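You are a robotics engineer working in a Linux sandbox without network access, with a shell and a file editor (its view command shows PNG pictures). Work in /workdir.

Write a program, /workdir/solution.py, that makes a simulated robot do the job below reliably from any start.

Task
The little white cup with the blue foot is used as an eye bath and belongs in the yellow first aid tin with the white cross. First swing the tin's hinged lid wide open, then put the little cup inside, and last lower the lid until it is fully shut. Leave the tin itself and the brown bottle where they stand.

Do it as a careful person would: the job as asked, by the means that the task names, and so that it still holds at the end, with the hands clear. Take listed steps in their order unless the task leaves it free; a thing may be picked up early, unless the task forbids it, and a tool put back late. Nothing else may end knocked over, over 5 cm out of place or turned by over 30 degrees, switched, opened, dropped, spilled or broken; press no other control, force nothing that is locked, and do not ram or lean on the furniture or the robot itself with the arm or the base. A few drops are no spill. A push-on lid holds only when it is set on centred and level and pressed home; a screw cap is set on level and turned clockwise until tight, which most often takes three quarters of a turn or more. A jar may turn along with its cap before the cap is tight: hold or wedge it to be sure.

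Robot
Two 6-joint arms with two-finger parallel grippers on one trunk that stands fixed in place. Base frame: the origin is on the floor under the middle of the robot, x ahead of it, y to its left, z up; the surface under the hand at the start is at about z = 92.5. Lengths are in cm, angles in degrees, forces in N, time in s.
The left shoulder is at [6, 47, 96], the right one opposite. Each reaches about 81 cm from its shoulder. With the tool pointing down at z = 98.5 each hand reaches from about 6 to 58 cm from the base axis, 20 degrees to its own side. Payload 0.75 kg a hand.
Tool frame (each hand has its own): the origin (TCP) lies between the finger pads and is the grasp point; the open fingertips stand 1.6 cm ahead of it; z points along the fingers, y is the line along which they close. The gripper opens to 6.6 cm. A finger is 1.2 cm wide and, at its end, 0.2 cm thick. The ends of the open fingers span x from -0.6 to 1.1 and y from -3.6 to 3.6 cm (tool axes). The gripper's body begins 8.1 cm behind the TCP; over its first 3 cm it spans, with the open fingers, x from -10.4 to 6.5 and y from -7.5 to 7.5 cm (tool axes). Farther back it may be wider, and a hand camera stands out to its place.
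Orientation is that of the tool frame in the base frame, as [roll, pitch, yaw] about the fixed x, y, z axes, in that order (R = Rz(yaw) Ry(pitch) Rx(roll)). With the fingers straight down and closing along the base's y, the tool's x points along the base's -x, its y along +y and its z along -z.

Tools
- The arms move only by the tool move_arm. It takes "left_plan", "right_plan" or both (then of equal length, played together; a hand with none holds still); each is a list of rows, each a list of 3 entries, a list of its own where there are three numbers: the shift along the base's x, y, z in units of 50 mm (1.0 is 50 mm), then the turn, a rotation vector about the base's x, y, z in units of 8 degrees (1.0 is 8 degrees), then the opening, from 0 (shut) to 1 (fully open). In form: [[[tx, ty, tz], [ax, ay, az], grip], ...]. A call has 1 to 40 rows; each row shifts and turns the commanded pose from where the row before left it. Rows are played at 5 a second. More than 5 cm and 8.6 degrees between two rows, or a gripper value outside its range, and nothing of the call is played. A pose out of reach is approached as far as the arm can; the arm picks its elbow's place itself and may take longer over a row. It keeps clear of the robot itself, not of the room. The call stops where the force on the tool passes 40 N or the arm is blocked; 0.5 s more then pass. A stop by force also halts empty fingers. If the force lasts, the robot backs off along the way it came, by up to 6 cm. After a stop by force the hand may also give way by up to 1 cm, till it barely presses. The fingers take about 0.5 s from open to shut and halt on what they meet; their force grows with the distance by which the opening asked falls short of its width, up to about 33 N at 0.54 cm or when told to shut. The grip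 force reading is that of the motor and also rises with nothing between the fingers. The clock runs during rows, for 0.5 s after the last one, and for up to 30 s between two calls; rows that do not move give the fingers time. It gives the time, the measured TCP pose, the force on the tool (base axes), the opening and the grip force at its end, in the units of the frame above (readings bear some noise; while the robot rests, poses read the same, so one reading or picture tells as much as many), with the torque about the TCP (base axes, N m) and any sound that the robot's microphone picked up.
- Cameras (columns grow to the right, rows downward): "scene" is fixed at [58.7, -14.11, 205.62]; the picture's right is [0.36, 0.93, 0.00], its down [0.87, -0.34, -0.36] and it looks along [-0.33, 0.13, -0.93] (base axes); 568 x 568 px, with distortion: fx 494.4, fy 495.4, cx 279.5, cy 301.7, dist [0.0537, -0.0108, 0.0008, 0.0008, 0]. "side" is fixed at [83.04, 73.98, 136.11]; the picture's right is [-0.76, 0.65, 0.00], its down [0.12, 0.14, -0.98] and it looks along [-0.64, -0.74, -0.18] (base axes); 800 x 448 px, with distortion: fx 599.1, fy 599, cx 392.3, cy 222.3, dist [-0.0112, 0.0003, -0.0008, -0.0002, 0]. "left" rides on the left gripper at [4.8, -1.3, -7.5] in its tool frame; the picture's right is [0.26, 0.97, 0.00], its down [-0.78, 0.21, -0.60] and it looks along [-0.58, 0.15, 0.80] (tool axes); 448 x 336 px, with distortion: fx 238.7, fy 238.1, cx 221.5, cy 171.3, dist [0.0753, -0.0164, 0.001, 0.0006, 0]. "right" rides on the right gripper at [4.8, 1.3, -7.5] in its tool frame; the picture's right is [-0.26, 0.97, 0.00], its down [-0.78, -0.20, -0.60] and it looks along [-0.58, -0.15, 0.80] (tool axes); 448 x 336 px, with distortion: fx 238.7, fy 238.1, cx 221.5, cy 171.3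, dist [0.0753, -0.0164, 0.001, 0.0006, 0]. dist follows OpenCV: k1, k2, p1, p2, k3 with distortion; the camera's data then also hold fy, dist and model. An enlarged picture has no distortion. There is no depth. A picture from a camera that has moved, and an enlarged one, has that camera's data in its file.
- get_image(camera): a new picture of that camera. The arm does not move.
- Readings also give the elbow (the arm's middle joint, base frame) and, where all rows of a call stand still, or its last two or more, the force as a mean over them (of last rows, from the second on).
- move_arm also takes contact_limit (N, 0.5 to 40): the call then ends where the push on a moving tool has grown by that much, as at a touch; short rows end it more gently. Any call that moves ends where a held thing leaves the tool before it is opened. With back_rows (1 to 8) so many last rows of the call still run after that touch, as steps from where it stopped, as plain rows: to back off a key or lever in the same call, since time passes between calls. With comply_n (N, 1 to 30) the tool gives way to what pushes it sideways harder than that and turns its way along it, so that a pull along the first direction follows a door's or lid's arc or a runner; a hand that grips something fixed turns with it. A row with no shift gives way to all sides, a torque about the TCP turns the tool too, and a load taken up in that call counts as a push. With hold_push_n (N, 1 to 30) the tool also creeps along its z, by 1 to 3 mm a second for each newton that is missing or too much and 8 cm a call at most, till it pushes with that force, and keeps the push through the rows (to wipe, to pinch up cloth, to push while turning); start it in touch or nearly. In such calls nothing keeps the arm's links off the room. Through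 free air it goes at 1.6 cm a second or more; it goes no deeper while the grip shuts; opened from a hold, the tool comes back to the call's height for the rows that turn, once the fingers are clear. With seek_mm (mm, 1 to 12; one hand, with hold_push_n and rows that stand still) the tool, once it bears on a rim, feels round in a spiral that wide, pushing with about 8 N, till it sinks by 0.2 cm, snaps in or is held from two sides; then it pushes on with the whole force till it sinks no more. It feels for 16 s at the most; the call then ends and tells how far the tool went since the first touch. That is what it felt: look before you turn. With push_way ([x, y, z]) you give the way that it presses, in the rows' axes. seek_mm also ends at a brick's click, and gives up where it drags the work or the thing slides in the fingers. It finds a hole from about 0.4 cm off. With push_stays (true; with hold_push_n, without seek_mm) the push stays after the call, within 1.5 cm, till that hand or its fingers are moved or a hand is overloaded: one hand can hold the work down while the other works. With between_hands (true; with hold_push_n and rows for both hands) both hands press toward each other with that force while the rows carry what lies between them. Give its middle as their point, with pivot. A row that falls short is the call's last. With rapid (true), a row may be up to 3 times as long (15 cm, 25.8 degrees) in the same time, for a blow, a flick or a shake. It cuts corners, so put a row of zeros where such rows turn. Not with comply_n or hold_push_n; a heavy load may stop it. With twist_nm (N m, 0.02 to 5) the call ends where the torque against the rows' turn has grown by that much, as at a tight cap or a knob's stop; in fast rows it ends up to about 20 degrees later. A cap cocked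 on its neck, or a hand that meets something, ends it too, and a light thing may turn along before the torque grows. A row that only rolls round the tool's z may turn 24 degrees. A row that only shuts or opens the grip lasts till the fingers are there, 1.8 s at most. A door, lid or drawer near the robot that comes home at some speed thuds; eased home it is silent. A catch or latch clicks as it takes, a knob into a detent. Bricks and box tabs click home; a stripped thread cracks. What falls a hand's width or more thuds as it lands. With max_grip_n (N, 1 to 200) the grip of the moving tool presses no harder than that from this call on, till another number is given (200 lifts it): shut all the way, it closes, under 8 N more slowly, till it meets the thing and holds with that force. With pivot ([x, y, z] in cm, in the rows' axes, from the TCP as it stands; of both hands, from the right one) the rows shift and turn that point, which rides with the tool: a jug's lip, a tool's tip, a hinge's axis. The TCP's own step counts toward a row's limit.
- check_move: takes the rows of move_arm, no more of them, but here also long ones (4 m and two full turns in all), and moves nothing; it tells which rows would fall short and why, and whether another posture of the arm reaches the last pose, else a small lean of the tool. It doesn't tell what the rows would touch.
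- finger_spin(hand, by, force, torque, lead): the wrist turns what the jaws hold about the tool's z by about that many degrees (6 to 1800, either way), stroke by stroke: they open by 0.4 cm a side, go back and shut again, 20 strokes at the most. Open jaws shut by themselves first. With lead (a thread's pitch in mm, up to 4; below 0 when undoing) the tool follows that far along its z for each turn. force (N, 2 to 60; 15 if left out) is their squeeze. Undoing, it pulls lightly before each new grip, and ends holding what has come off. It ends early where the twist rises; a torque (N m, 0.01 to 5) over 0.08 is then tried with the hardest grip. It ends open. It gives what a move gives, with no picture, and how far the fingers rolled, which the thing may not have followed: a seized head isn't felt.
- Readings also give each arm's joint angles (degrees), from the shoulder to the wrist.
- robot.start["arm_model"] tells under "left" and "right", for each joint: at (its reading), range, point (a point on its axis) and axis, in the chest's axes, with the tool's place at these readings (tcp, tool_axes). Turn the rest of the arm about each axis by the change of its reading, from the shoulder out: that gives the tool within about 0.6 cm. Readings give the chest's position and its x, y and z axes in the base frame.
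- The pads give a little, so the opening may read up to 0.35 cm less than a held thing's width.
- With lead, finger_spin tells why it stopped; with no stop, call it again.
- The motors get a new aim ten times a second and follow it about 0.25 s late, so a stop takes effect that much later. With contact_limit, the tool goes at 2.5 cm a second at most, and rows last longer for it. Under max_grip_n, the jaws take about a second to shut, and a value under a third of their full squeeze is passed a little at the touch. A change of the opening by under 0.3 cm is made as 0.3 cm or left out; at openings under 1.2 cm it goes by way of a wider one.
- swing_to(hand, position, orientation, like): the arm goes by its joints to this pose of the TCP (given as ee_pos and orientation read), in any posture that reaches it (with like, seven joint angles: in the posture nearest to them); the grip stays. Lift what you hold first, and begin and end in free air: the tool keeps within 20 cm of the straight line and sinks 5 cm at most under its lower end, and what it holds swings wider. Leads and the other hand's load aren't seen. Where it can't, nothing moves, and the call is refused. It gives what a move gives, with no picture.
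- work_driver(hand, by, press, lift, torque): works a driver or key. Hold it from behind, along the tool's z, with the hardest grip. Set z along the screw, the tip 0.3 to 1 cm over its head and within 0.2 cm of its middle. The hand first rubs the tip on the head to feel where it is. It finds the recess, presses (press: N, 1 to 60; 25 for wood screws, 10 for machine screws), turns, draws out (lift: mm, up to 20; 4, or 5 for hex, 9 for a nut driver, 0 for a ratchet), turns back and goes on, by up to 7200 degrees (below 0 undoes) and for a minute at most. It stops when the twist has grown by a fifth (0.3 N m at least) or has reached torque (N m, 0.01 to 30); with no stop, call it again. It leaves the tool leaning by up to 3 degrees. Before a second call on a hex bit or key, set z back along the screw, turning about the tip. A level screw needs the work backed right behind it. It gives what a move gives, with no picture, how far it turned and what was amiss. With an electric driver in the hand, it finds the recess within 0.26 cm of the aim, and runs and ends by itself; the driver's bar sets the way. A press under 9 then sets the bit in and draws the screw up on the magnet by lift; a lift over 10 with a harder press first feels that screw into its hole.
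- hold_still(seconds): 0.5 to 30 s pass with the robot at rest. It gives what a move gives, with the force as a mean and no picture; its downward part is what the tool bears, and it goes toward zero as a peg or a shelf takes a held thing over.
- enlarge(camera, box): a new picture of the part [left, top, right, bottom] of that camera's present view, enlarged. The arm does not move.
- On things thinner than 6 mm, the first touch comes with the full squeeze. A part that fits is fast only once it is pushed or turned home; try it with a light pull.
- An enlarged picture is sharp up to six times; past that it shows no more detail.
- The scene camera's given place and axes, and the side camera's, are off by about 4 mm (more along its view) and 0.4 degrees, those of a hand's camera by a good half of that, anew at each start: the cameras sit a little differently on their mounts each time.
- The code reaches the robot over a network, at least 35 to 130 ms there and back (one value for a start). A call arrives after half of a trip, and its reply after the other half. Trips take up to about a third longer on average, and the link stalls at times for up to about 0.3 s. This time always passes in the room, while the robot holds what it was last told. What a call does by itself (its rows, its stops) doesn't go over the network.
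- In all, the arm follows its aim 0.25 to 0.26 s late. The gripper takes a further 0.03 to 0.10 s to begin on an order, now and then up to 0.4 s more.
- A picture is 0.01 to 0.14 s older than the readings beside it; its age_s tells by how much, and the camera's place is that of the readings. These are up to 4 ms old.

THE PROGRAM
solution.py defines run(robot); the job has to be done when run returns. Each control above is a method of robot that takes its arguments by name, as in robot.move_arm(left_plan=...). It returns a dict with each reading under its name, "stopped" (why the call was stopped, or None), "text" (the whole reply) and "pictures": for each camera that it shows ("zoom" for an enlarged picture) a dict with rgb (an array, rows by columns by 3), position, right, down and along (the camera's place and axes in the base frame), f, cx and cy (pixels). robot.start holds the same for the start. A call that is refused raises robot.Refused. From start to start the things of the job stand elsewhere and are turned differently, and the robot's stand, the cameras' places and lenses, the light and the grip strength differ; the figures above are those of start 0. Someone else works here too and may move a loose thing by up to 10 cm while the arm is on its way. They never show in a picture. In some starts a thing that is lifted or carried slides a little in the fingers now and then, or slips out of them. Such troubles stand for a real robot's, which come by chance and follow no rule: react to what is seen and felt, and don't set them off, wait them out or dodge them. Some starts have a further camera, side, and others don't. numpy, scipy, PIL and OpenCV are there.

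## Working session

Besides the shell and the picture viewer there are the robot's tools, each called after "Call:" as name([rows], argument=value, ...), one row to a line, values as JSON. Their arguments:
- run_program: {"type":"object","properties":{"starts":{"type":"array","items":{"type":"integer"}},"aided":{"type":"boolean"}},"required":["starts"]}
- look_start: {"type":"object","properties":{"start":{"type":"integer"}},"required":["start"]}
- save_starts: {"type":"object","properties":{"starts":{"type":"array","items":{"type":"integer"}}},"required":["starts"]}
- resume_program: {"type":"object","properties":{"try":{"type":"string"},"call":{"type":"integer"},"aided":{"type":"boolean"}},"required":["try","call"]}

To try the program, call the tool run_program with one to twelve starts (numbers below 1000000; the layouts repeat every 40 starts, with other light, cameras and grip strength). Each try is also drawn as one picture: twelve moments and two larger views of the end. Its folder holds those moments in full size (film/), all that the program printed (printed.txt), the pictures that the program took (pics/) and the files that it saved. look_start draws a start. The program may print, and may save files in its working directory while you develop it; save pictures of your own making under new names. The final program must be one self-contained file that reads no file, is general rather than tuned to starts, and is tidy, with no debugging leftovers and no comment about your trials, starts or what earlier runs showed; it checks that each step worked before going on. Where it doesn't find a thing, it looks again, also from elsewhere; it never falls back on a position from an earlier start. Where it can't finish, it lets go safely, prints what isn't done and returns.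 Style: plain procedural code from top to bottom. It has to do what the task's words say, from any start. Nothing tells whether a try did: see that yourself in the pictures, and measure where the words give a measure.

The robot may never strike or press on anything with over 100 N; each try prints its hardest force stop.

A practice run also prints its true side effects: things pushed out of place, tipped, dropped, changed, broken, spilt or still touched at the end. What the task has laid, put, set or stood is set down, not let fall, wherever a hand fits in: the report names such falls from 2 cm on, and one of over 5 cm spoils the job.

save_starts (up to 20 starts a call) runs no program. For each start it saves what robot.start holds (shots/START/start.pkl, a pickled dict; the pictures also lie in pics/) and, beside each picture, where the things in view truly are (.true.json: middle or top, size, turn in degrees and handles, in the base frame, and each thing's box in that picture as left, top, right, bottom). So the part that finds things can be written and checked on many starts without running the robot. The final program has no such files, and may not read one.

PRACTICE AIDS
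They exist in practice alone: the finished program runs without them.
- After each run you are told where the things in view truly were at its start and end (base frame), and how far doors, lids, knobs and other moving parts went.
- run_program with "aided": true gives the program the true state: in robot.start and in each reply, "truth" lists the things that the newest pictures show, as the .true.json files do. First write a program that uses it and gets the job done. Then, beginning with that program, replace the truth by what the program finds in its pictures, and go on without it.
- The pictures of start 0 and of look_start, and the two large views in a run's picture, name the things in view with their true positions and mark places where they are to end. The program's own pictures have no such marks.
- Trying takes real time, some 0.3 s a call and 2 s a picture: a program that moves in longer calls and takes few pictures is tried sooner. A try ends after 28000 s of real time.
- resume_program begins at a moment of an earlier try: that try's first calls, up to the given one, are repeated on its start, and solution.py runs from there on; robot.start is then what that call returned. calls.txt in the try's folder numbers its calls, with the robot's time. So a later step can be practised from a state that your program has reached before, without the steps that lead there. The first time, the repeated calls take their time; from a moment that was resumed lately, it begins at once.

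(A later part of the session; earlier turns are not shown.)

Call:
run_program(starts=[123,124,125,129,130,132,133,135,136,137,138,140], aided=true)

```text
start 123: the program ran to its end; ended at 335 s after 211 calls; force stops 0; side effects: none; picture: runs/020_start123/film.png
truly, at the start (base frame, cm): first aid tin lid middle [37.7, 17.4, 107.8], turned to -0.0 degrees (shut 0.0, open 100.0); egg cup middle [42.2, -11.0, 95.1], turned -175.0 degrees; first aid tin middle [37.8, 17.5, 99.5], turned -61.0 degrees; dishwasher start button middle [30.0, -27.7, 78.6], slid to -0.0 (shut 0.0, open 0.2); glass carafe middle [70.0, -55.0, 106.0], turned -90.0 degrees; toaster cancel button middle [68.0, -42.5, 96.1], slid to -0.0 (shut 0.0, open 0.2); toaster lever middle [71.0, -33.9, 104.7], slid to -0.0 (shut 0.0, open 7.2)
truly, at the end (base frame, cm): first aid tin lid middle [37.9, 17.6, 107.8], turned to -0.0 degrees (shut 0.0, open 100.0); egg cup middle [34.7, 23.9, 102.5], turned -87.0 degrees; first aid tin middle [38.1, 17.7, 99.5], turned -61.0 degrees; bandage roll middle [34.7, 23.8, 96.4]; bandage roll middle [38.1, 17.7, 96.4]; bandage roll middle [41.5, 11.6, 96.4]; dishwasher start button middle [30.0, -27.7, 78.6], slid to -0.0 (shut 0.0, open 0.2); glass carafe middle [70.0, -55.0, 106.0], turned -90.0 degrees; toaster lever middle [71.0, -33.9, 104.7], slid to -0.0 (shut 0.0, open 7.2)
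truly, parts that move: first aid tin lid turns from 0 (shut) to 100 (open) degrees: -0 at the start, -0 to 98.4 on the way, -0 at the end; dishwasher start button slides from 0 (shut) to 2 (open) mm: -0 at the start, -0 to -0 on the way, -0 at the end; toaster cancel button slides from 0 (shut) to 2 (open) mm: -0 at the start, -0 to -0 on the way, -0 at the end; toaster lever slides from 0 (shut) to 72 (open) mm: -0 at the start, -0 to -0 on the way, -0 at the end; dishwasher power button slides from 0 (shut) to 2 (open) mm: -0 at the start, -0 to -0 on the way, -0 at the end; dishwasher program dial turns from 0 (shut) to 240 (open) degrees: 0 at the start, 0 to 0 on the way, 0 at the end; kitchen light switch turns from 0 (shut) to 90 (open) degrees: 0 at the start, 0 to 0 on the way, 0 at the end
Trouble: the hand camera doesn't show the tin where it was seen
PUT left w0.6 p45 s-8 c1.0 cup z 102.8 tilt 5 off [0.3 0.2] roll tilts [None, None, None] -> cup z 102.5 tilt 0 off [0.  0.1] roll tilts [None, None, None]
The cup is in the tin and the lid is shut.
END t=334.6 calls 211 cpu 93

start 124: the program ran to its end; ended at 333 s after 240 calls; force stops 0; side effects: none; picture: runs/020_start124/film.png
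truly, at the start (base frame, cm): first aid tin lid middle [41.7, 5.5, 107.8], turned to -0.0 degrees (shut 0.0, open 100.0); egg cup middle [36.6, -25.6, 95.1], turned 74.0 degrees; first aid tin middle [41.6, 5.6, 99.5], turned 31.0 degrees; medicine bottle middle [47.7, -30.0, 101.0], turned -90.0 degrees
truly, at the end (base frame, cm): first aid tin lid middle [41.3, 5.9, 107.8], turned to -0.0 degrees (shut 0.0, open 100.0); egg cup middle [41.6, 6.3, 102.5], turned -156.0 degrees; first aid tin middle [41.2, 6.0, 99.5], turned 28.0 degrees; medicine bottle middle [47.7, -30.0, 101.0], turned -90.0 degrees
truly, parts that move: first aid tin lid turns from 0 (shut) to 100 (open) degrees: -0 at the start, -0 to 98.1 on the way, -0 at the end; dishwasher program dial turns from 0 (shut) to 240 (open) degrees: 0 at the start, 0 to 0 on the way, 0 at the end
PUT right w0.6 p126 s-13 c0.0 cup z 102.4 tilt 4 off [0.2 0.1] roll tilts [None, None, None] -> cup z 102.5 tilt 1 off [0.4 0.2] roll tilts [None, None, None]
The cup is in the tin and the lid is shut.
END t=332.7 calls 240 cpu 67

start 125: the program ran to its end; ended at 310 s after 226 calls; force stops 0; side effects: none; picture: runs/020_start125/film.png
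truly, at the start (base frame, cm): first aid tin lid middle [43.2, 5.9, 107.8], turned to -0.0 degrees (shut 0.0, open 100.0); egg cup middle [30.1, -30.8, 95.1], turned -111.0 degrees; first aid tin middle [43.1, 5.9, 99.5], turned 83.0 degrees; medicine bottle middle [52.0, -29.6, 101.0], turned -90.0 degrees
truly, at the end (base frame, cm): first aid tin lid middle [42.8, 6.0, 107.8], turned to -0.0 degrees (shut 0.0, open 100.0); egg cup middle [41.8, -0.5, 102.5], turned -2.0 degrees; first aid tin middle [42.6, 6.1, 99.5], turned 81.0 degrees; medicine bottle middle [52.0, -29.6, 101.0], turned -90.0 degrees; bandage roll middle [43.7, 13.0, 96.4]
truly, parts that move: first aid tin lid turns from 0 (shut) to 100 (open) degrees: -0 at the start, -0 to 98.2 on the way, -0 at the end; dishwasher program dial turns from 0 (shut) to 240 (open) degrees: 0 at the start, 0 to 0 on the way, 0 at the end; kitchen light switch turns from 0 (shut) to 90 (open) degrees: 0 at the start, 0 to 0 on the way, 0 at the end
PUT right w0.6 p45 s3 c2.4 cup z 102.3 tilt 5 off [0.3 0.4] roll tilts [None, None, None] -> cup z 102.5 tilt 1 off [0.2 0.3] roll tilts [None, None, None]
The cup is in the tin and the lid is shut.
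END t=310.1 calls 226 cpu 80

start 129: the program ran to its end; ended at 1988 s after 698 calls; force stops 0; side effects: none; picture: runs/020_start129/film.png
truly, at the start (base frame, cm): first aid tin lid middle [52.2, 7.3, 107.8], turned to -0.0 degrees (shut 0.0, open 100.0); egg cup middle [40.1, -15.8, 95.1], turned -14.0 degrees; first aid tin middle [52.2, 7.4, 99.5], turned 19.0 degrees; medicine bottle middle [51.9, -15.0, 101.0], turned -90.0 degrees
truly, at the end (base frame, cm): first aid tin lid middle [49.8, 15.1, 112.1], turned to 97.1 degrees (shut 0.0, open 100.0); egg cup middle [21.7, -36.8, 2.1], turned 14.0 degrees; first aid tin middle [51.9, 8.0, 99.5], turned 16.0 degrees; medicine bottle middle [51.9, -15.0, 101.0], turned -90.0 degrees
truly, parts that move: first aid tin lid turns from 0 (shut) to 100 (open) degrees: -0 at the start, -0 to 97.1 on the way, 97.1 at the end
Trouble: the cup is nowhere to be seen
Trouble: the cup is nowhere to be seen
Trouble: the cup is nowhere to be seen
Trouble: the cup is nowhere to be seen
Trouble: the cup is nowhere to be seen
Trouble: the cup is nowhere to be seen
Trouble: the cup is nowhere to be seen
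Trouble: the cup is nowhere to be seen
Trouble: the cup is nowhere to be seen
Trouble: the cup is nowhere to be seen
Not done: putting the cup into the tin, shutting the lid
END t=1988.1 calls 698 cpu 383

start 130: the program ran to its end; ended at 285 s after 222 calls; force stops 0; side effects: none; picture: runs/020_start130/film.png
truly, at the start (base frame, cm): first aid tin lid middle [40.1, 6.3, 107.8], turned to -0.0 degrees (shut 0.0, open 100.0); egg cup middle [47.0, -13.1, 95.1], turned 49.0 degrees; first aid tin middle [40.0, 6.4, 99.5], turned 40.0 degrees; medicine bottle middle [57.0, -15.3, 101.0], turned -90.0 degrees
truly, at the end (base frame, cm): first aid tin lid middle [39.9, 6.5, 107.8], turned to -0.0 degrees (shut 0.0, open 100.0); egg cup middle [39.6, 6.6, 102.5], turned 90.0 degrees; first aid tin middle [39.8, 6.6, 99.5], turned 39.0 degrees; bandage roll middle [45.2, 11.0, 96.4]; medicine bottle middle [57.0, -15.3, 101.0], turned -90.0 degrees
truly, parts that move: first aid tin lid turns from 0 (shut) to 100 (open) degrees: -0 at the start, -0 to 96.9 on the way, -0 at the end
PUT right w0.6 p125 s-8 c0.1 cup z 102.0 tilt 3 off [-0.1  0. ] roll tilts [None, None, None] -> cup z 102.5 tilt 3 off [-0.2 -0.1] roll tilts [None, None, None]
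The cup is in the tin and the lid is shut.
END t=285.1 calls 222 cpu 63

start 132: the program ran to its end; ended at 310 s after 242 calls; force stops 0; side effects: none; picture: runs/020_start132/film.png
truly, at the start (base frame, cm): first aid tin lid middle [51.2, 0.2, 107.8], turned to -0.0 degrees (shut 0.0, open 100.0); egg cup middle [57.6, -30.0, 95.1], turned 51.0 degrees; first aid tin middle [51.2, 0.3, 99.5], turned -10.0 degrees; dishwasher start button middle [45.0, -42.7, 78.6], slid to -0.0 (shut 0.0, open 0.2); medicine bottle middle [67.0, -36.1, 101.0], turned -90.0 degrees
truly, at the end (base frame, cm): first aid tin lid middle [51.2, 0.2, 107.8], turned to -0.0 degrees (shut 0.0, open 100.0); egg cup middle [51.5, 0.5, 102.5], turned 148.0 degrees; first aid tin middle [51.2, 0.4, 99.5], turned -10.0 degrees; dishwasher start button middle [45.0, -42.7, 78.6], slid to -0.0 (shut 0.0, open 0.2); medicine bottle middle [67.0, -36.1, 101.0], turned -90.0 degrees
truly, parts that move: first aid tin lid turns from 0 (shut) to 100 (open) degrees: -0 at the start, -0 to 100 on the way, -0 at the end; dishwasher start button slides from 0 (shut) to 2 (open) mm: -0 at the start, -0 to -0 on the way, -0 at the end; dishwasher program dial turns from 0 (shut) to 240 (open) degrees: 0 at the start, 0 to 0 on the way, 0 at the end; toaster lever slides from 0 (shut) to 72 (open) mm: -0 at the start, -0 to -0 on the way, -0 at the end
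PUT right w0.6 p131 s-13 c0.3 cup z 102.4 tilt 4 off [0.2 0.2] roll tilts [None, None, None] -> cup z 102.5 tilt 1 off [0.3 0.1] roll tilts [None, None, None]
The cup is in the tin and the lid is shut.
END t=309.6 calls 242 cpu 58

start 133: the program ran to its end; ended at 541 s after 198 calls; force stops 0; side effects: none; picture: runs/020_start133/film.png
truly, at the start (base frame, cm): first aid tin lid middle [39.7, 4.2, 107.8], turned to -0.0 degrees (shut 0.0, open 100.0); egg cup middle [33.4, -15.1, 95.1], turned 146.0 degrees; first aid tin middle [39.6, 4.1, 99.5], turned 125.0 degrees; medicine bottle middle [44.3, -20.0, 101.0], turned -90.0 degrees; toaster lever middle [71.0, -38.9, 104.7], slid to -0.0 (shut 0.0, open 7.2); glass carafe middle [70.0, -60.0, 106.0], turned -90.0 degrees
truly, at the end (base frame, cm): first aid tin lid middle [39.7, 4.2, 107.8], turned to -0.0 degrees (shut 0.0, open 100.0); egg cup middle [33.4, -15.1, 95.1], turned 146.0 degrees; first aid tin middle [39.6, 4.1, 99.5], turned 125.0 degrees; medicine bottle middle [44.3, -20.0, 101.0], turned -90.0 degrees; toaster lever middle [71.0, -38.9, 104.7], slid to -0.0 (shut 0.0, open 7.2); glass carafe middle [70.0, -60.0, 106.0], turned -90.0 degrees
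truly, parts that move: first aid tin lid turns from 0 (shut) to 100 (open) degrees: -0 at the start, -0 to -0 on the way, -0 at the end; toaster lever slides from 0 (shut) to 72 (open) mm: -0 at the start, -0 to -0 on the way, -0 at the end; dishwasher start button slides from 0 (shut) to 2 (open) mm: -0 at the start, -0 to -0 on the way, -0 at the end; dishwasher power button slides from 0 (shut) to 2 (open) mm: -0 at the start, -0 to -0 on the way, -0 at the end
Trouble: the hand camera doesn't show the tin where it was seen
Trouble: the right arm doesn't get where it should
Trouble: the right arm doesn't get where it should
Trouble: the hand camera doesn't show the tin where it was seen
Trouble: the hand camera doesn't show the tin where it was seen
Trouble: the hand camera doesn't show the tin where it was seen
Trouble: the hand camera doesn't show the tin where it was seen
Trouble: the hand camera doesn't show the tin where it was seen
Trouble: the hand camera doesn't show the tin where it was seen
Trouble: the hand camera doesn't show the tin where it was seen
Not done: opening the lid, putting the cup into the tin, shutting the lid
END t=540.9 calls 198 cpu 60

start 135: the program ran to its end; ended at 290 s after 227 calls; force stops 0; side effects: none; picture: runs/020_start135/film.png
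truly, at the start (base frame, cm): first aid tin lid middle [52.9, 26.5, 107.8], turned to -0.0 degrees (shut 0.0, open 100.0); egg cup middle [39.6, -7.5, 95.1], turned -106.0 degrees; first aid tin middle [52.9, 26.3, 99.5], turned 179.0 degrees; toaster lever middle [71.0, -38.9, 104.7], slid to -0.0 (shut 0.0, open 7.2); glass carafe middle [70.0, -60.0, 106.0], turned -90.0 degrees
truly, at the end (base frame, cm): first aid tin lid middle [52.9, 26.4, 107.8], turned to -0.0 degrees (shut 0.0, open 100.0); egg cup middle [53.0, 25.8, 102.5], turned -127.0 degrees; first aid tin middle [52.9, 26.3, 99.5], turned 179.0 degrees; bandage roll middle [45.9, 26.3, 96.4]; bandage roll middle [52.9, 26.2, 96.4]; bandage roll middle [59.9, 26.2, 96.4]; toaster lever middle [71.0, -38.9, 104.7], slid to -0.0 (shut 0.0, open 7.2); glass carafe middle [70.0, -60.0, 106.0], turned -90.0 degrees
truly, parts that move: first aid tin lid turns from 0 (shut) to 100 (open) degrees: -0 at the start, -0 to 98 on the way, -0 at the end; toaster lever slides from 0 (shut) to 72 (open) mm: -0 at the start, -0 to -0 on the way, -0 at the end
PUT left w4.7 p55 s-0 c0.7 cup z 102.4 tilt 6 off [ 0.1 -0.6] roll tilts [None, None, None] -> cup z 102.5 tilt 1 off [ 0.1 -0.4] roll tilts [None, None, None]
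The cup is in the tin and the lid is shut.
END t=290.1 calls 227 cpu 58

start 136: the program ran to its end; ended at 362 s after 230 calls; force stops 0; side effects: none; picture: runs/020_start136/film.png
truly, at the start (base frame, cm): first aid tin lid middle [34.4, 17.1, 107.8], turned to -0.0 degrees (shut 0.0, open 100.0); egg cup middle [32.1, -13.7, 95.1], turned -4.0 degrees; first aid tin middle [34.3, 17.2, 99.5], turned 68.0 degrees; medicine bottle middle [48.9, -20.0, 101.0], turned -90.0 degrees; toaster lever middle [71.0, -38.9, 104.7], slid to -0.0 (shut 0.0, open 7.2); glass carafe middle [70.0, -60.0, 106.0], turned -90.0 degrees
truly, at the end (base frame, cm): first aid tin lid middle [33.9, 17.2, 107.8], turned to -0.0 degrees (shut 0.0, open 100.0); egg cup middle [36.6, 23.6, 102.5], turned -100.0 degrees; first aid tin middle [33.7, 17.2, 99.5], turned 66.0 degrees; bandage roll middle [36.6, 23.6, 96.4]; bandage roll middle [33.7, 17.2, 96.4]; medicine bottle middle [48.9, -20.0, 101.0], turned -90.0 degrees; bandage roll middle [30.9, 10.8, 96.4]; toaster lever middle [71.0, -38.9, 104.7], slid to -0.0 (shut 0.0, open 7.2); glass carafe middle [70.0, -60.0, 106.0], turned -90.0 degrees
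truly, parts that move: first aid tin lid turns from 0 (shut) to 100 (open) degrees: -0 at the start, -0 to 96.4 on the way, -0 at the end; toaster lever slides from 0 (shut) to 72 (open) mm: -0 at the start, -0 to -0 on the way, -0 at the end; dishwasher power button slides from 0 (shut) to 2 (open) mm: -0 at the start, -0 to -0 on the way, -0 at the end; dishwasher program dial turns from 0 (shut) to 240 (open) degrees: 0 at the start, 0 to 0 on the way, 0 at the end
Trouble: the hand camera doesn't show the tin where it was seen
PUT left w0.6 p44 s-13 c2.7 cup z 102.9 tilt 6 off [ 0.  -0.3] roll tilts [None, None, None] -> cup z 102.5 tilt 0 off [0.1 0. ] roll tilts [None, None, None]
The cup is in the tin and the lid is shut.
END t=362.2 calls 230 cpu 117

start 137: the program ran to its end; ended at 338 s after 233 calls; force stops 0; side effects: none; picture: runs/020_start137/film.png
truly, at the start (base frame, cm): first aid tin lid middle [42.9, -3.3, 107.8], turned to -0.0 degrees (shut 0.0, open 100.0); egg cup middle [48.0, -32.0, 95.1], turned -90.0 degrees; first aid tin middle [42.8, -3.3, 99.5], turned 72.0 degrees; medicine bottle middle [62.0, -35.0, 101.0], turned -90.0 degrees
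truly, at the end (base frame, cm): first aid tin lid middle [42.7, -3.4, 107.8], turned to -0.0 degrees (shut 0.0, open 100.0); egg cup middle [42.7, -3.1, 102.5], turned 40.0 degrees; first aid tin middle [42.5, -3.3, 99.5], turned 71.0 degrees; medicine bottle middle [62.0, -35.0, 101.0], turned -90.0 degrees; bandage roll middle [40.2, -9.9, 96.4]
truly, parts that move: first aid tin lid turns from 0 (shut) to 100 (open) degrees: -0 at the start, -0 to 96.7 on the way, -0 at the end; dishwasher program dial turns from 0 (shut) to 240 (open) degrees: 0 at the start, 0 to 0 on the way, 0 at the end; dishwasher start button slides from 0 (shut) to 2 (open) mm: -0 at the start, -0 to -0 on the way, -0 at the end
PUT right w0.6 p126 s-13 c0.1 cup z 102.4 tilt 2 off [0.1 0.1] roll tilts [None, None, None] -> cup z 102.5 tilt 1 off [0.2 0.2] roll tilts [None, None, None]
The cup is in the tin and the lid is shut.
END t=338.3 calls 233 cpu 69

start 138: the program ran to its end; ended at 485 s after 336 calls; force stops 2, the hardest at 40 N; side effects: none; picture: runs/020_start138/film.png
truly, at the start (base frame, cm): first aid tin lid middle [56.7, 6.7, 107.8], turned to -0.0 degrees (shut 0.0, open 100.0); egg cup middle [61.2, -17.4, 95.1], turned -89.0 degrees; first aid tin middle [56.6, 6.8, 99.5], turned 26.0 degrees; toaster lever middle [71.0, -43.9, 104.7], slid to -0.0 (shut 0.0, open 7.2); medicine bottle middle [63.6, -25.0, 101.0], turned -90.0 degrees; toaster middle [71.0, -40.8, 101.5], turned 0.0 degrees
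truly, at the end (base frame, cm): first aid tin lid middle [56.2, 7.0, 107.8], turned to -0.0 degrees (shut 0.0, open 100.0); egg cup middle [50.1, 4.4, 102.5], turned 58.0 degrees; first aid tin middle [56.1, 7.1, 99.5], turned 23.0 degrees; toaster lever middle [71.0, -43.9, 104.7], slid to -0.0 (shut 0.0, open 7.2); medicine bottle middle [63.6, -25.0, 101.0], turned -90.0 degrees; toaster middle [71.0, -40.8, 101.5], turned 0.0 degrees
truly, parts that move: first aid tin lid turns from 0 (shut) to 100 (open) degrees: -0 at the start, -0 to 97.7 on the way, -0 at the end; toaster lever slides from 0 (shut) to 72 (open) mm: -0 at the start, -0 to -0 on the way, -0 at the end; kitchen light switch turns from 0 (shut) to 90 (open) degrees: 0 at the start, 0 to 0 on the way, 0 at the end
Trouble: the right arm was stopped (stopped in row 1 (right hand): the force on the tool passed its limit at 40 N (the readings are from after the stop); the commanded pose is now the measured one)
PUT right w0.6 p40 s3 c6.0 cup z 95.3 tilt 7 off [ -7.8 -16.2] roll tilts [None, None, None] -> cup z 95.2 tilt 2 off [ -7.3 -16.3] roll tilts [None, None, None]
PUT right w0.6 p40 s3 c2.5 cup z 102.3 tilt 4 off [0.5 0.1] roll tilts [None, None, None] -> cup z 102.5 tilt 1 off [0.3 0.1] roll tilts [None, None, None]
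Trouble: the right arm was stopped (stopped in row 1 (right hand): the force on the tool passed its limit at 40 N (the readings are from after the stop); the commanded pose is now the measured one)
The cup is in the tin and the lid is shut.
END t=485.2 calls 336 cpu 128

start 140: the program ran to its end; ended at 483 s after 310 calls; force stops 0; side effects: none; picture: runs/020_start140/film.png
truly, at the start (base frame, cm): first aid tin lid middle [41.4, 14.5, 107.8], turned to -0.0 degrees (shut 0.0, open 100.0); egg cup middle [34.3, -24.3, 95.1], turned -42.0 degrees; first aid tin middle [41.4, 14.6, 99.5], turned -4.0 degrees; dishwasher start button middle [35.0, -37.7, 78.6], slid to -0.0 (shut 0.0, open 0.2); medicine bottle middle [57.0, -17.7, 101.0], turned -90.0 degrees
truly, at the end (base frame, cm): first aid tin lid middle [41.3, 14.7, 107.8], turned to -0.0 degrees (shut 0.0, open 100.0); egg cup middle [41.4, 14.9, 102.5], turned -147.0 degrees; first aid tin middle [41.3, 14.9, 99.5], turned -5.0 degrees; bandage roll middle [34.3, 15.5, 96.4]; dishwasher start button middle [35.0, -37.7, 78.6], slid to -0.0 (shut 0.0, open 0.2); bandage roll middle [41.3, 14.8, 96.4]; bandage roll middle [48.3, 14.2, 96.4]; medicine bottle middle [57.0, -17.7, 101.0], turned -90.0 degrees
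truly, parts that move: first aid tin lid turns from 0 (shut) to 100 (open) degrees: -0 at the start, -0 to 100 on the way, -0 at the end; dishwasher start button slides from 0 (shut) to 2 (open) mm: -0 at the start, -0 to -0 on the way, -0 at the end; dishwasher power button slides from 0 (shut) to 2 (open) mm: -0 at the start, -0 to -0 on the way, -0 at the end; dishwasher program dial turns from 0 (shut) to 240 (open) degrees: 0 at the start, 0 to 0 on the way, 0 at the end; toaster lever slides from 0 (shut) to 72 (open) mm: -0 at the start, -0 to -0 on the way, -0 at the end
Trouble: the cup isn't where it was seen
PUT right w4.7 p95 s-0 c0.8 cup z 95.1 tilt 1 off [  1.5 -18.9] roll tilts [None, None, None] -> cup z 95.1 tilt 0 off [  1.6 -19.1] roll tilts [None, None, None]
PUT left w0.6 p95 s-13 c0.0 cup z 102.7 tilt 2 off [0. 0.] roll tilts [None, None, None] -> cup z 102.5 tilt 0 off [0.1 0.1] roll tilts [None, None, None]
The cup is in the tin and the lid is shut.
END t=482.5 calls 310 cpu 155
```

```bash
cd /workdir; cat p.sh; cut -c1-220 runs/020_start129/log.txt | head -90
```

```text
#!/bin/bash
# p.sh run [from to]
grep -v -e "None stops so far" -e '^ plan_staging' runs/$1/log.txt | sed -e 's/np.float64//g; s/array//g; s/ cpu [0-9]*//; s/(the readings are.*//; s/  */ /g' | cut -c1-170 | sed -n "${2:-1},${3:-\$}p"
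    TRUE first aid tin lid (-0.0,) #1
    TRUE egg cup (40.1, -15.8, 95.1, 0) #1
    TRUE first aid tin (52.2, 7.4, 99.5, 0, 19.0) #1
    TRUE medicine bottle (51.9, -15.0, 101.0, 0, 0) #1
  FIT 1 find [ 52.49   6.79 288.65   0.     0.03   0.02  -0.  ] share 0.96 210/219 sd [0.2 0.2 0.2 0.  0.1 0.1 0.1] #1
 plan_look t=None #2 +0 cpu 0 cost 0.0 left [ 47.31  24.55 115.33] hpr(-90,15,-135)
 travel t=9.0 #4 +2 cpu 1 left off 0.22 at [ 47.31  24.55 115.33] hpr(-90,15,-135)
  FIT 2 tin [ 2.77  1.94 -2.79 -0.52  1.15  0.17 -0.  ] share 0.81 105/130 sd [0.9 0.7 0.8 0.7 0.3 0.6 0. ] #5
survey t=9.0 #6 +2 cpu 3 tin [ 52.49   6.79 288.65] lid 0.0 cup [ 40.33 -16.77  -1.34   0.  ] inside False bottle [ 52.28 -15.92] spots 49 edge 36.0
 plan_opening t=9.0 #6 +0 cpu 4 cost 1.8 ('right', 1, np.float64(1.8247663015685975), array([-10.2 , -72.54,   5.19,  -2.78]))
 plan_staging t=9.0 #6 +0 cpu 1 offset [-2.76 -2.85 -0.  ] room 5.0
 travel t=23.3 #8 +2 cpu 1 left off 0.15 at [ 30.02  46.97 115.75] hpr(169,89,169)
 travel t=34.6 #11 +3 cpu 1 right off 0.31 at [ 39.    -8.93 108.2 ] hpr(36,5,-93)
  FIT 3 tin [-0.92  1.3  -0.34  0.15  0.97  0.05 -0.  ] share 0.90 120/125 57/72 sd [0.4 0.2 0.3 0.2 0.2 0.2 0. ] #12
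 creep t=37.3 #14 +2 cpu 0 off 0.20 at [ 41.76  -6.08 108.21] hpr(36,5,-93)
  FIT 4 tin [-0.53  1.34 -0.19  0.05  1.07  0.15 -0.  ] share 0.86 82/91 64/80 sd [0.4 0.2 0.3 0.1 0.2 0.1 0. ] #15
 creep t=39.1 #17 +2 cpu 0 off 0.18 at [ 43.2   -4.44 106.52] hpr(36,5,-93)
  FIT 5 tin [-0.68  1.4  -0.07 -0.03  1.07  0.11 -0.  ] share 0.92 102/112 80/85 sd [0.3 0.2 0.3 0.1 0.1 0.1 0. ] #18
 creep t=43.3 #23 +5 cpu 0 off 0.12 at [ 43.75  -3.09 107.43] hpr(36,5,-93)
  FIT 6 tin [-0.53  1.43 -0.06 -0.08  1.03  0.13 -0.  ] share 0.90 94/101 61/69 sd [0.3 0.2 0.3 0.1 0.1 0.1 0. ] #24
    TRUE first aid tin lid (1.8,) #52
    TRUE first aid tin (52.1, 7.7, 99.5, 0, 18.0) #52
    TRUE first aid tin lid (4.5,) #54
    TRUE first aid tin lid (8.0,) #55
    TRUE first aid tin lid (11.1,) #63
    TRUE first aid tin lid (13.1,) #64
 creep t=75.7 #64 +40 cpu 0 off 0.18 at [ 43.37  -1.95 112.6 ] hpr(36,5,-93)
    TRUE first aid tin lid (13.2,) #65
    TRUE first aid tin (52.1, 7.7, 99.5, 0, 17.0) #65
  FIT 7 tin [-0.53  1.16 -0.3  -0.16  1.09  0.11 13.31] share 0.83 75/91 10/11 sd [0.4 0.2 0.4 0.1 0.2 0.1 0.4] #65
    TRUE first aid tin lid (33.4,) #75
    TRUE first aid tin (51.9, 8.0, 99.5, 0, 16.0) #77
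    TRUE first aid tin lid (56.3,) #79
    TRUE first aid tin lid (79.4,) #83
    TRUE first aid tin lid (91.0,) #85
    TRUE first aid tin lid (96.4,) #86
  FIT 8 find [ 52.27   7.07 285.9   96.79  -0.     0.    -0.  ] share 0.99 117/118 sd [0.2 0.2 0.3 0.3 0.1 0.1 0.1] #87
 creep t=96.8 #91 +4 cpu 0 off 0.32 at [ 37.97   5.14 119.91] hpr(36,5,-93)
 plan_staging t=96.8 #91 +0 cpu 1 offset [ 0.09 -1.54  0.26] room 5.0
 creep t=99.0 #92 +1 cpu 0 off 0.18 at [ 38.14   3.6  120.48] hpr(36,5,-93)
open_lid t=99.0 #92 +80 cpu 11 
    TRUE first aid tin lid (97.1,) #93
 travel t=110.2 #95 +3 cpu 1 right off 0.62 at [ 30.05 -47.02 115.86] hpr(-161,90,-162)
  FIT 9 find [ 52.25   7.08 285.87  97.49   0.     0.01  -0.  ] share 0.93 149/161 sd [0.2 0.2 0.2 0.3 0.1 0.1 0.1] #96
survey t=110.2 #97 +3 cpu 3 tin [ 52.25   7.08 285.87] lid 97.5 cup [ 40.33 -16.77   0.     0.  ] inside False bottle [ 52.29 -15.92] spots 42 edge 36.0
 plan_carrying t=110.2 #97 +0 cpu 22 cost 3.7 right w0.6 p40 s3 spin 0 seats 3 [45.52  5.17 99.9 ]
 plan_staging t=110.2 #97 +0 cpu 1 offset [-1.92 -0.51 -0.87] room 5.1
 travel t=142.4 #99 +2 cpu 1 right off 0.39 at [ 32.32 -14.95 102.35] hpr(-3,40,-4)
  FIT 10 cup [-0.16 -0.36 -3.34 -0.15 -0.34  0.7 ] share 0.94 45/51 28/28 sd [0.8 1.2 2.2 0.4 0.9 0.5] #100
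 set_gap t=145.1 #101 +1 cpu 0 2.69
 creep t=149.8 #107 +6 cpu 0 off 0.11 at [ 37.3  -14.57 100.65] hpr(-3,40,-4)
  FIT 11 cup [ 0.21  0.01 -1.79 -0.21  0.61  0.49] share 0.91 58/66 21/21 sd [0.4 0.8 2.1 0.3 0.7 0.3] #108
 creep t=156.5 #116 +8 cpu 0 off 0.09 at [ 39.99 -14.69  98.4 ] hpr(-3,40,-4)
  FIT 12 cup [ 0.17  0.04 -1.05 -0.18  0.95  0.42] share 0.86 61/72 24/27 sd [0.3 0.6 2.  0.2 0.6 0.2] #117
 creep t=157.5 #118 +1 cpu 0 off 0.20 at [ 39.99 -14.69  98.4 ] hpr(-3,40,-4)
    TRUE egg cup (40.4, -15.6, 95.2, 1) #119
 set_gap t=159.1 #119 +1 cpu 0 0.42
    TRUE egg cup (40.4, -15.5, 100.1, 2) #122
 creep t=161.4 #122 +3 cpu 0 off 0.18 at [ 39.99 -14.69 103.4 ] hpr(-3,40,-4)
  FIT 13 grip [ 1.91  0.3  -0.06 -0.06  0.07] share 0.81 42/59 30/30 sd [0.6 0.4 0.1 0.  0.1] #123
 plan_staging t=161.4 #123 +0 cpu 2 offset [ 0.8  -0.13  1.13] room 5.0
 creep t=164.3 #124 +1 cpu 0 off 0.36 at [ 40.9  -14.69 104.52] hpr(-3,40,-4)
pick_cup t=164.3 #124 +23 cpu 27 
 plan_lowering t=164.3 #124 +0 cpu 4 cost 2.2 [ 0.36 42.24  4.08  2.98  0.34 -6.73 -0.16  0.05] foot [ 45.52   5.17 100.42]
 plan_staging t=164.3 #124 +0 cpu 2 offset [-5.19 -6.4   3.34] room 5.0
    TRUE egg cup (40.3, -0.3, 113.2, 12) #125
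travel RAISED the cup slipped out of the fingers t=175.6 #125 
set_cup_down RAISED the cup slipped out of the fingers t=175.6 #125 
Trouble: the cup slipped out of the fingers
    TRUE egg cup (19.9, -32.1, 5.1, 43) #126
    NOTE 178.9 stopped in row 8 (right hand): the held thing left the tool; the commanded pose is now the measured one heard: thud, thud, thud / stopped in row 8 (right hand): the held thing left the tool; the commanded 
travel RAISED the right arm was stopped (stopped in row 8 (right hand): the held thing left the tool; the commanded pose is now the measured one) t=178.9 #126 
survey RAISED the right arm was stopped (stopped in row 8 (right hand): the held thing left the tool; the commanded pose is now the measured one) t=178.9 #126 
Trouble: the right arm was stopped (stopped in row 8 (right hand): the held thing left the tool; the commanded pose is now the measured one)
    TRUE egg cup (21.7, -36.8, 2.1, 88) #127
 travel t=186.4 #128 +2 cpu 1 right off 0.39 at [ 30.05 -47.02 115.86] hpr(-161,90,-162)
 set_gap t=188.2 #129 +1 cpu 0 6.61
  FIT 14 find [ 52.25   7.09 285.86  97.47  -0.     0.01   0.  ] share 0.93 150/161 sd [0.2 0.2 0.2 0.3 0.1 0.1 0.1] #130
    inside 0.1
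 plan_look t=188.2 #131 +0 cpu 0 cost 0.9 right [ 51.35  -6.17 118.79] hpr(75,30,-180)
 travel t=199.3 #133 +2 cpu 1 right off 0.15 at [ 51.35  -6.17 118.79] hpr(75,30,-180)
  FIT 15 tin [-0.22  0.47 -1.34 -0.13  0.67 -0.45 97.4 ] share 0.95 111/119 52/54 43/43 sd [0.4 0.4 0.4 0.4 0.2 0.2 1. ] #134
    inside 0.1
 plan_look t=199.3 #134 +0 cpu 0 cost 0.0 right [ 37.8  -26.59 124.52] hpr(75,60,135)
 travel t=208.2 #136 +2 cpu 1 right off 0.28 at [ 37.8  -26.59 124.52] hpr(75,60,135)
  FIT 16 tin [ 0.    0.    0.    0.    0.    0.   97.47] share 0.00 0/0 0/0 0/0 sd [3.5 3.5 3.5 1.2 1.2 1.  1. ] #137
 plan_look t=208.2 #137 +0 cpu 0 cost 0.0 left [ 37.75  26.58 124.51] hpr(-75,60,-135)
 travel t=217.9 #139 +2 cpu 1 right off 0.18 at [ 30.05 -47.02 115.86] hpr(-161,90,-162)
 travel t=225.1 #141 +2 cpu 1 left off 0.16 at [ 37.75  26.58 124.51] hpr(-75,60,-135)
  FIT 17 tin [ 2.92  0.41  1.21  0.07  0.73  0.15 97.69] share 0.95 63/66 0/0 sd [0.5 1.1 0.8 1.1 0.6 0.7 0.9] #142
```

```bash
cd /workdir && cut -c1-220 runs/020_start133/log.txt | head -70
```

```text
    TRUE first aid tin lid (-0.0,) #1
    TRUE egg cup (33.4, -15.1, 95.1, 0) #1
    TRUE first aid tin (39.6, 4.1, 99.5, 0, 125.0) #1
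    TRUE medicine bottle (44.3, -20.0, 101.0, 0, 0) #1
  FIT 1 find [ 32.8  -17.57  -0.03  -0.    -0.    -0.01  -0.  ] share 0.66 153/231 sd [0.2 0.3 0.2 0.  0.1 0.1 0.1] #1
 plan_look t=None #2 +0 cpu 0 cost 0.0 right [ 14.36 -17.26 115.33] hpr(15,15,135)
    NOTE 12.7 None right hand out of reach, approached as far as the arm can: row 7 (row 7: the arm would meet the robot's body; short by 0.4 cm and 1.0 degrees) #4
    NOTE 13.4 None right hand out of reach, approached as far as the arm can: row 1 (row 1: the arm would meet the robot's body; short by 0.9 cm and 4.0 degrees) #5
    NOTE 14.1 None right hand out of reach, approached as far as the arm can: row 1 (row 1: the arm would meet the robot's body; short by 0.9 cm and 4.0 degrees) #6
 travel t=14.1 #6 +4 cpu 1 right off 2.44 at [ 14.36 -17.26 115.33] hpr(15,15,135)
  FIT 2 tin [-0.75 -4.87 -0.13 -0.43 -0.03  0.18  0.  ] share 0.14 14/143 sd [2.  1.4 1.5 0.8 1.1 0.9 0. ] #7
survey RAISED the hand camera doesn't show the tin where it was seen t=14.1 #7 
Trouble: the hand camera doesn't show the tin where it was seen
 travel t=26.9 #10 +3 cpu 1 right off 0.23 at [ 30.06 -47.02 115.87] hpr(161,90,162)
  FIT 3 find [ 32.8  -17.55  -0.04  -0.    -0.    -0.01  -0.  ] share 0.66 152/231 sd [0.2 0.3 0.2 0.  0.1 0.1 0.1] #11
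 plan_look t=26.9 #12 +0 cpu 0 cost 0.0 right [ 14.36 -17.25 115.33] hpr(15,15,135)
    NOTE 39.4 None right hand out of reach, approached as far as the arm can: row 8 (row 8: the arm would meet the robot's body; short by 1.5 cm and 6.0 degrees) #14
    NOTE 40.1 None right hand out of reach, approached as far as the arm can: row 1 (row 1: the arm would meet the robot's body; short by 1.8 cm and 7.0 degrees) #15
    NOTE 40.9 None right hand out of reach, approached as far as the arm can: row 1 (row 1: the arm would meet the robot's body; short by 1.8 cm and 7.0 degrees) #16
 travel t=40.9 #16 +4 cpu 1 right off 2.29 at [ 14.36 -17.25 115.33] hpr(15,15,135)
  FIT 4 tin [-0.65 -4.92 -0.08 -0.35 -0.04  0.14  0.  ] share 0.08 14/144 sd [2.  1.4 1.2 0.8 1.  0.9 0. ] #17
survey RAISED the hand camera doesn't show the tin where it was seen t=40.9 #17 
Trouble: the hand camera doesn't show the tin where it was seen
 travel t=53.5 #20 +3 cpu 1 right off 0.13 at [ 30.06 -47.02 115.87] hpr(161,90,162)
  FIT 5 find [ 32.8  -17.56  -0.05  -0.    -0.    -0.01  -0.  ] share 0.67 154/231 sd [0.2 0.3 0.2 0.  0.1 0.1 0.1] #21
 plan_look t=53.5 #22 +0 cpu 0 cost 0.0 right [ 14.35 -17.25 115.33] hpr(15,15,135)
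    NOTE 66.3 None right hand out of reach, approached as far as the arm can: row 9 (row 9: the arm would meet the robot's body; short by 1.5 cm and 6.0 degrees) #24
    NOTE 67.1 None right hand out of reach, approached as far as the arm can: row 1 (row 1: the arm would meet the robot's body; short by 2.0 cm and 7.0 degrees) #25
    NOTE 67.8 None right hand out of reach, approached as far as the arm can: row 1 (row 1: the arm would meet the robot's body; short by 1.9 cm and 7.0 degrees) #26
 travel t=67.8 #26 +4 cpu 1 right off 2.39 at [ 14.35 -17.25 115.33] hpr(15,15,135)
  FIT 6 tin [-0.61 -4.93  0.25 -0.32 -0.08  0.13  0.  ] share 0.12 13/145 sd [2.  1.4 1.3 0.9 1.1 0.9 0. ] #27
survey RAISED the hand camera doesn't show the tin where it was seen t=67.8 #27 
Trouble: the hand camera doesn't show the tin where it was seen
 travel t=80.8 #30 +3 cpu 1 right off 0.12 at [ 30.06 -47.02 115.87] hpr(161,90,162)
  FIT 7 find [ 32.8  -17.55  -0.04  -0.    -0.    -0.01  -0.  ] share 0.65 151/231 sd [0.2 0.3 0.2 0.  0.1 0.1 0.1] #31
 plan_look t=80.8 #32 +0 cpu 0 cost 0.0 right [ 14.36 -17.25 115.33] hpr(15,15,135)
    NOTE 93.6 None right hand out of reach, approached as far as the arm can: row 8 (row 8: the arm would meet the robot's body; short by 1.5 cm and 6.0 degrees) #34
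    NOTE 94.3 None right hand out of reach, approached as far as the arm can: row 1 (row 1: the arm would meet the robot's body; short by 1.9 cm and 7.0 degrees) #35
    NOTE 95.0 None right hand out of reach, approached as far as the arm can: row 1 (row 1: the arm would meet the robot's body; short by 1.8 cm and 7.0 degrees) #36
 travel t=95.0 #36 +4 cpu 1 right off 2.32 at [ 14.36 -17.25 115.33] hpr(15,15,135)
  FIT 8 tin [-0.94 -4.89  0.11 -0.39 -0.01  0.15  0.  ] share 0.10 14/144 sd [2.  1.4 1.7 0.9 1.1 0.9 0. ] #37
survey RAISED the hand camera doesn't show the tin where it was seen t=95.0 #37 
Trouble: the hand camera doesn't show the tin where it was seen
 travel t=107.6 #40 +3 cpu 0 right off 0.22 at [ 30.06 -47.02 115.87] hpr(161,90,162)
  FIT 9 find [ 32.8  -17.56  -0.05  -0.    -0.    -0.01  -0.  ] share 0.67 155/231 sd [0.2 0.3 0.2 0.  0.1 0.1 0.1] #41
 plan_look t=107.6 #42 +0 cpu 0 cost 0.0 right [ 14.36 -17.25 115.33] hpr(15,15,135)
    NOTE 120.3 None right hand out of reach, approached as far as the arm can: row 8 (row 8: the arm would meet the robot's body; short by 1.5 cm and 6.0 degrees) #44
    NOTE 121.0 None right hand out of reach, approached as far as the arm can: row 1 (row 1: the arm would meet the robot's body; short by 0.9 cm and 4.0 degrees) #45
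    NOTE 121.8 None right hand out of reach, approached as far as the arm can: row 1 (row 1: the arm would meet the robot's body; short by 0.9 cm and 4.0 degrees) #46
 travel t=121.8 #46 +4 cpu 1 right off 2.38 at [ 14.36 -17.25 115.33] hpr(15,15,135)
  FIT 10 tin [-1.08 -4.82  0.16 -0.42 -0.01  0.18  0.  ] share 0.12 14/144 sd [1.9 1.4 1.5 0.9 1.1 0.9 0. ] #47
survey RAISED the hand camera doesn't show the tin where it was seen t=121.8 #47 
Trouble: the hand camera doesn't show the tin where it was seen
 travel t=134.5 #50 +3 cpu 1 right off 0.16 at [ 30.06 -47.02 115.87] hpr(161,90,162)
  FIT 11 find [ 32.8  -17.55  -0.03  -0.    -0.    -0.01  -0.  ] share 0.67 155/231 sd [0.2 0.3 0.2 0.  0.1 0.1 0.1] #51
 plan_look t=134.5 #52 +0 cpu 0 cost 0.0 right [ 14.36 -17.24 115.33] hpr(15,15,135)
    NOTE 147.7 None right hand out of reach, approached as far as the arm can: row 8 (row 8: the arm would meet the robot's body; short by 1.5 cm and 6.0 degrees) #54
    NOTE 148.5 None right hand out of reach, approached as far as the arm can: row 1 (row 1: the arm would meet the robot's body; short by 1.0 cm and 4.0 degrees) #55
    NOTE 149.2 None right hand out of reach, approached as far as the arm can: row 1 (row 1: the arm would meet the robot's body; short by 0.9 cm and 4.0 degrees) #56
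 travel t=149.2 #56 +4 cpu 1 right off 2.41 at [ 14.36 -17.24 115.33] hpr(15,15,135)
  FIT 12 tin [-0.87 -4.81  0.46 -0.33 -0.03  0.14  0.  ] share 0.10 15/143 sd [1.9 1.4 1.3 0.9 1.1 0.9 0. ] #57
survey RAISED the hand camera doesn't show the tin where it was seen t=149.2 #57 
Trouble: the hand camera doesn't show the tin where it was seen
 travel t=162.2 #60 +3 cpu 1 right off 0.29 at [ 30.06 -47.02 115.87] hpr(161,90,162)
  FIT 13 find [ 32.8  -17.56  -0.01  -0.    -0.    -0.01  -0.  ] share 0.67 154/232 sd [0.2 0.3 0.2 0.  0.1 0.1 0.1] #61
 plan_look t=162.2 #62 +0 cpu 0 cost 0.0 right [ 14.36 -17.25 115.33] hpr(15,15,135)
    NOTE 175.6 None right hand out of reach, approached as far as the arm can: row 8 (row 8: the arm would meet the robot's body; short by 1.5 cm and 6.0 degrees) #64
    NOTE 176.3 None right hand out of reach, approached as far as the arm can: row 1 (row 1: the arm would meet the robot's body; short by 0.9 cm and 4.0 degrees) #65
    NOTE 177.1 None right hand out of reach, approached as far as the arm can: row 1 (row 1: the arm would meet the robot's body; short by 0.9 cm and 4.0 degrees) #66
 travel t=177.1 #66 +4 cpu 1 right off 2.41 at [ 14.36 -17.25 115.33] hpr(15,15,135)
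```

View /workdir/runs/020_start133/fit01_find.jpg

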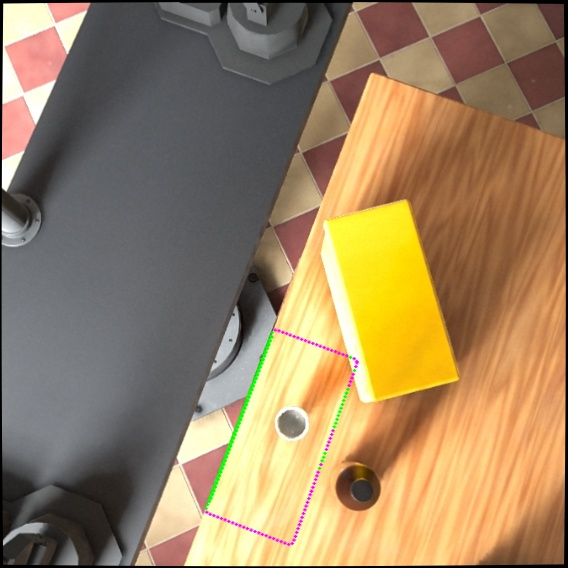

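```bash
cd /workdir && cat tr.py; python3 tr.py 020_start129 118 127 right x | cut -c1-230
```

```text
import pickle, sys, numpy as np
np.set_printoptions(suppress=True, precision=2, linewidth=220)
run, a, b = sys.argv[1], int(sys.argv[2]), int(sys.argv[3]); hand = sys.argv[4]
L = pickle.load(open(f"runs/{run}/log.pkl", "rb"))
for kw, r in L["moves"]:
    if a <= r["call"] <= b:
        rows = kw.get(hand + "_plan") or []
        sh = np.sum([x[0] for x in rows], axis=0) * 5 if rows else 0
        s = f"#{r['call']} cmd {sh} pos {np.array(r[hand+'_ee_pos'])} F {np.array(r[hand+'_force']).round(0)} w {r[hand+'_gripper_width']}"
        for t in r["truth"] or []:
            if t["name"] in ("egg cup", "bandage roll") or (len(sys.argv) > 5 and "tin" in t["name"]):
                s += f" | {t['name'][-4:]} {t['centre']} {t.get('tilt') or ''} {t.get('now', '')} {t['yaw'] if t['name'].endswith('tin') else ''}"
        print(s)
#118 cmd [ 0.01  0.2  -0.04] pos [ 39.93 -13.38  98.86] F [ -8. -12.  -0.] w 2.69 |  lid [49.8, 15.1, 112.1]  97.1  |  cup [40.1, -15.8, 95.1]    |  tin [51.9, 8.0, 99.5]   16.0 | roll [45.1, 6.0, 96.4]    | roll [51.9, 8.0, 96.4]
#119 cmd [0. 0. 0.] pos [ 39.98 -13.3   98.92] F [ -6. -12.   0.] w 0.42 |  lid [49.8, 15.1, 112.1]  97.1  |  cup [40.4, -15.6, 95.2] 1   |  tin [51.9, 8.0, 99.5]   16.0 | roll [45.1, 6.0, 96.4]    | roll [51.9, 8.0, 96.4]    | ro
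#120 cmd [-0.08 -0.1   2.46] pos [ 40.06 -13.42  99.88] F [ 0. -2. -8.] w 0.42 |  lid [49.8, 15.1, 112.1]  97.1  |  cup [40.5, -15.7, 96.2] 2   |  tin [51.9, 8.0, 99.5]   16.0 | roll [45.1, 6.0, 96.4]    | roll [51.9, 8.0, 96.4]  
#121 cmd [-0.16  0.02  1.5 ] pos [ 39.97 -13.35 101.03] F [ 0.  1. -8.] w 0.42 |  lid [49.8, 15.1, 112.1]  97.1  |  cup [40.4, -15.6, 97.3] 1   |  tin [51.9, 8.0, 99.5]   16.0 | roll [45.1, 6.0, 96.4]    | roll [51.9, 8.0, 96.4]  
#122 cmd [-0.14 -0.15  2.8 ] pos [ 39.94 -13.37 103.82] F [ 2.  1. -9.] w 0.42 |  lid [49.8, 15.1, 112.1]  97.1  |  cup [40.4, -15.5, 100.1] 2   |  tin [51.9, 8.0, 99.5]   16.0 | roll [45.1, 6.0, 96.4]    | roll [51.9, 8.0, 96.4] 
#124 cmd [ 0.8  -0.13  1.13] pos [ 40.49 -13.25 105.01] F [ 1.  0. -8.] w 0.42 |  lid [49.8, 15.1, 112.1]  97.1  |  cup [41.0, -15.4, 101.2] 2   |  tin [51.9, 8.0, 99.5]   16.0 | roll [45.1, 6.0, 96.4]    | roll [51.9, 8.0, 96.4] 
#125 cmd [-1.96 12.88 13.36] pos [ 39.06   0.18 117.99] F [11. 22. 11.] w 0.14 |  lid [49.8, 15.1, 112.1]  97.1  |  cup [40.3, -0.3, 113.2] 12   |  tin [51.9, 8.0, 99.5]   16.0 | roll [45.1, 6.0, 96.4]    | roll [51.9, 8.0, 96.4] 
#126 cmd [ -9.01 -47.2   -2.13] pos [ 40.42 -12.62 119.03] F [-4. -4. -7.] w 0.0 |  lid [49.8, 15.1, 112.1]  97.1  |  cup [19.9, -32.1, 5.1] 43   |  tin [51.9, 8.0, 99.5]   16.0 | roll [45.1, 6.0, 96.4]    | roll [51.9, 8.0, 96.4]
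#127 cmd [-10.37 -34.4   -3.17] pos [ 29.84 -47.18 116.52] F [ -9.   2. -12.] w 0.0 |  lid [49.8, 15.1, 112.1]  97.1  |  cup [21.7, -36.8, 2.1] 88   |  tin [51.9, 8.0, 99.5]   16.0
```

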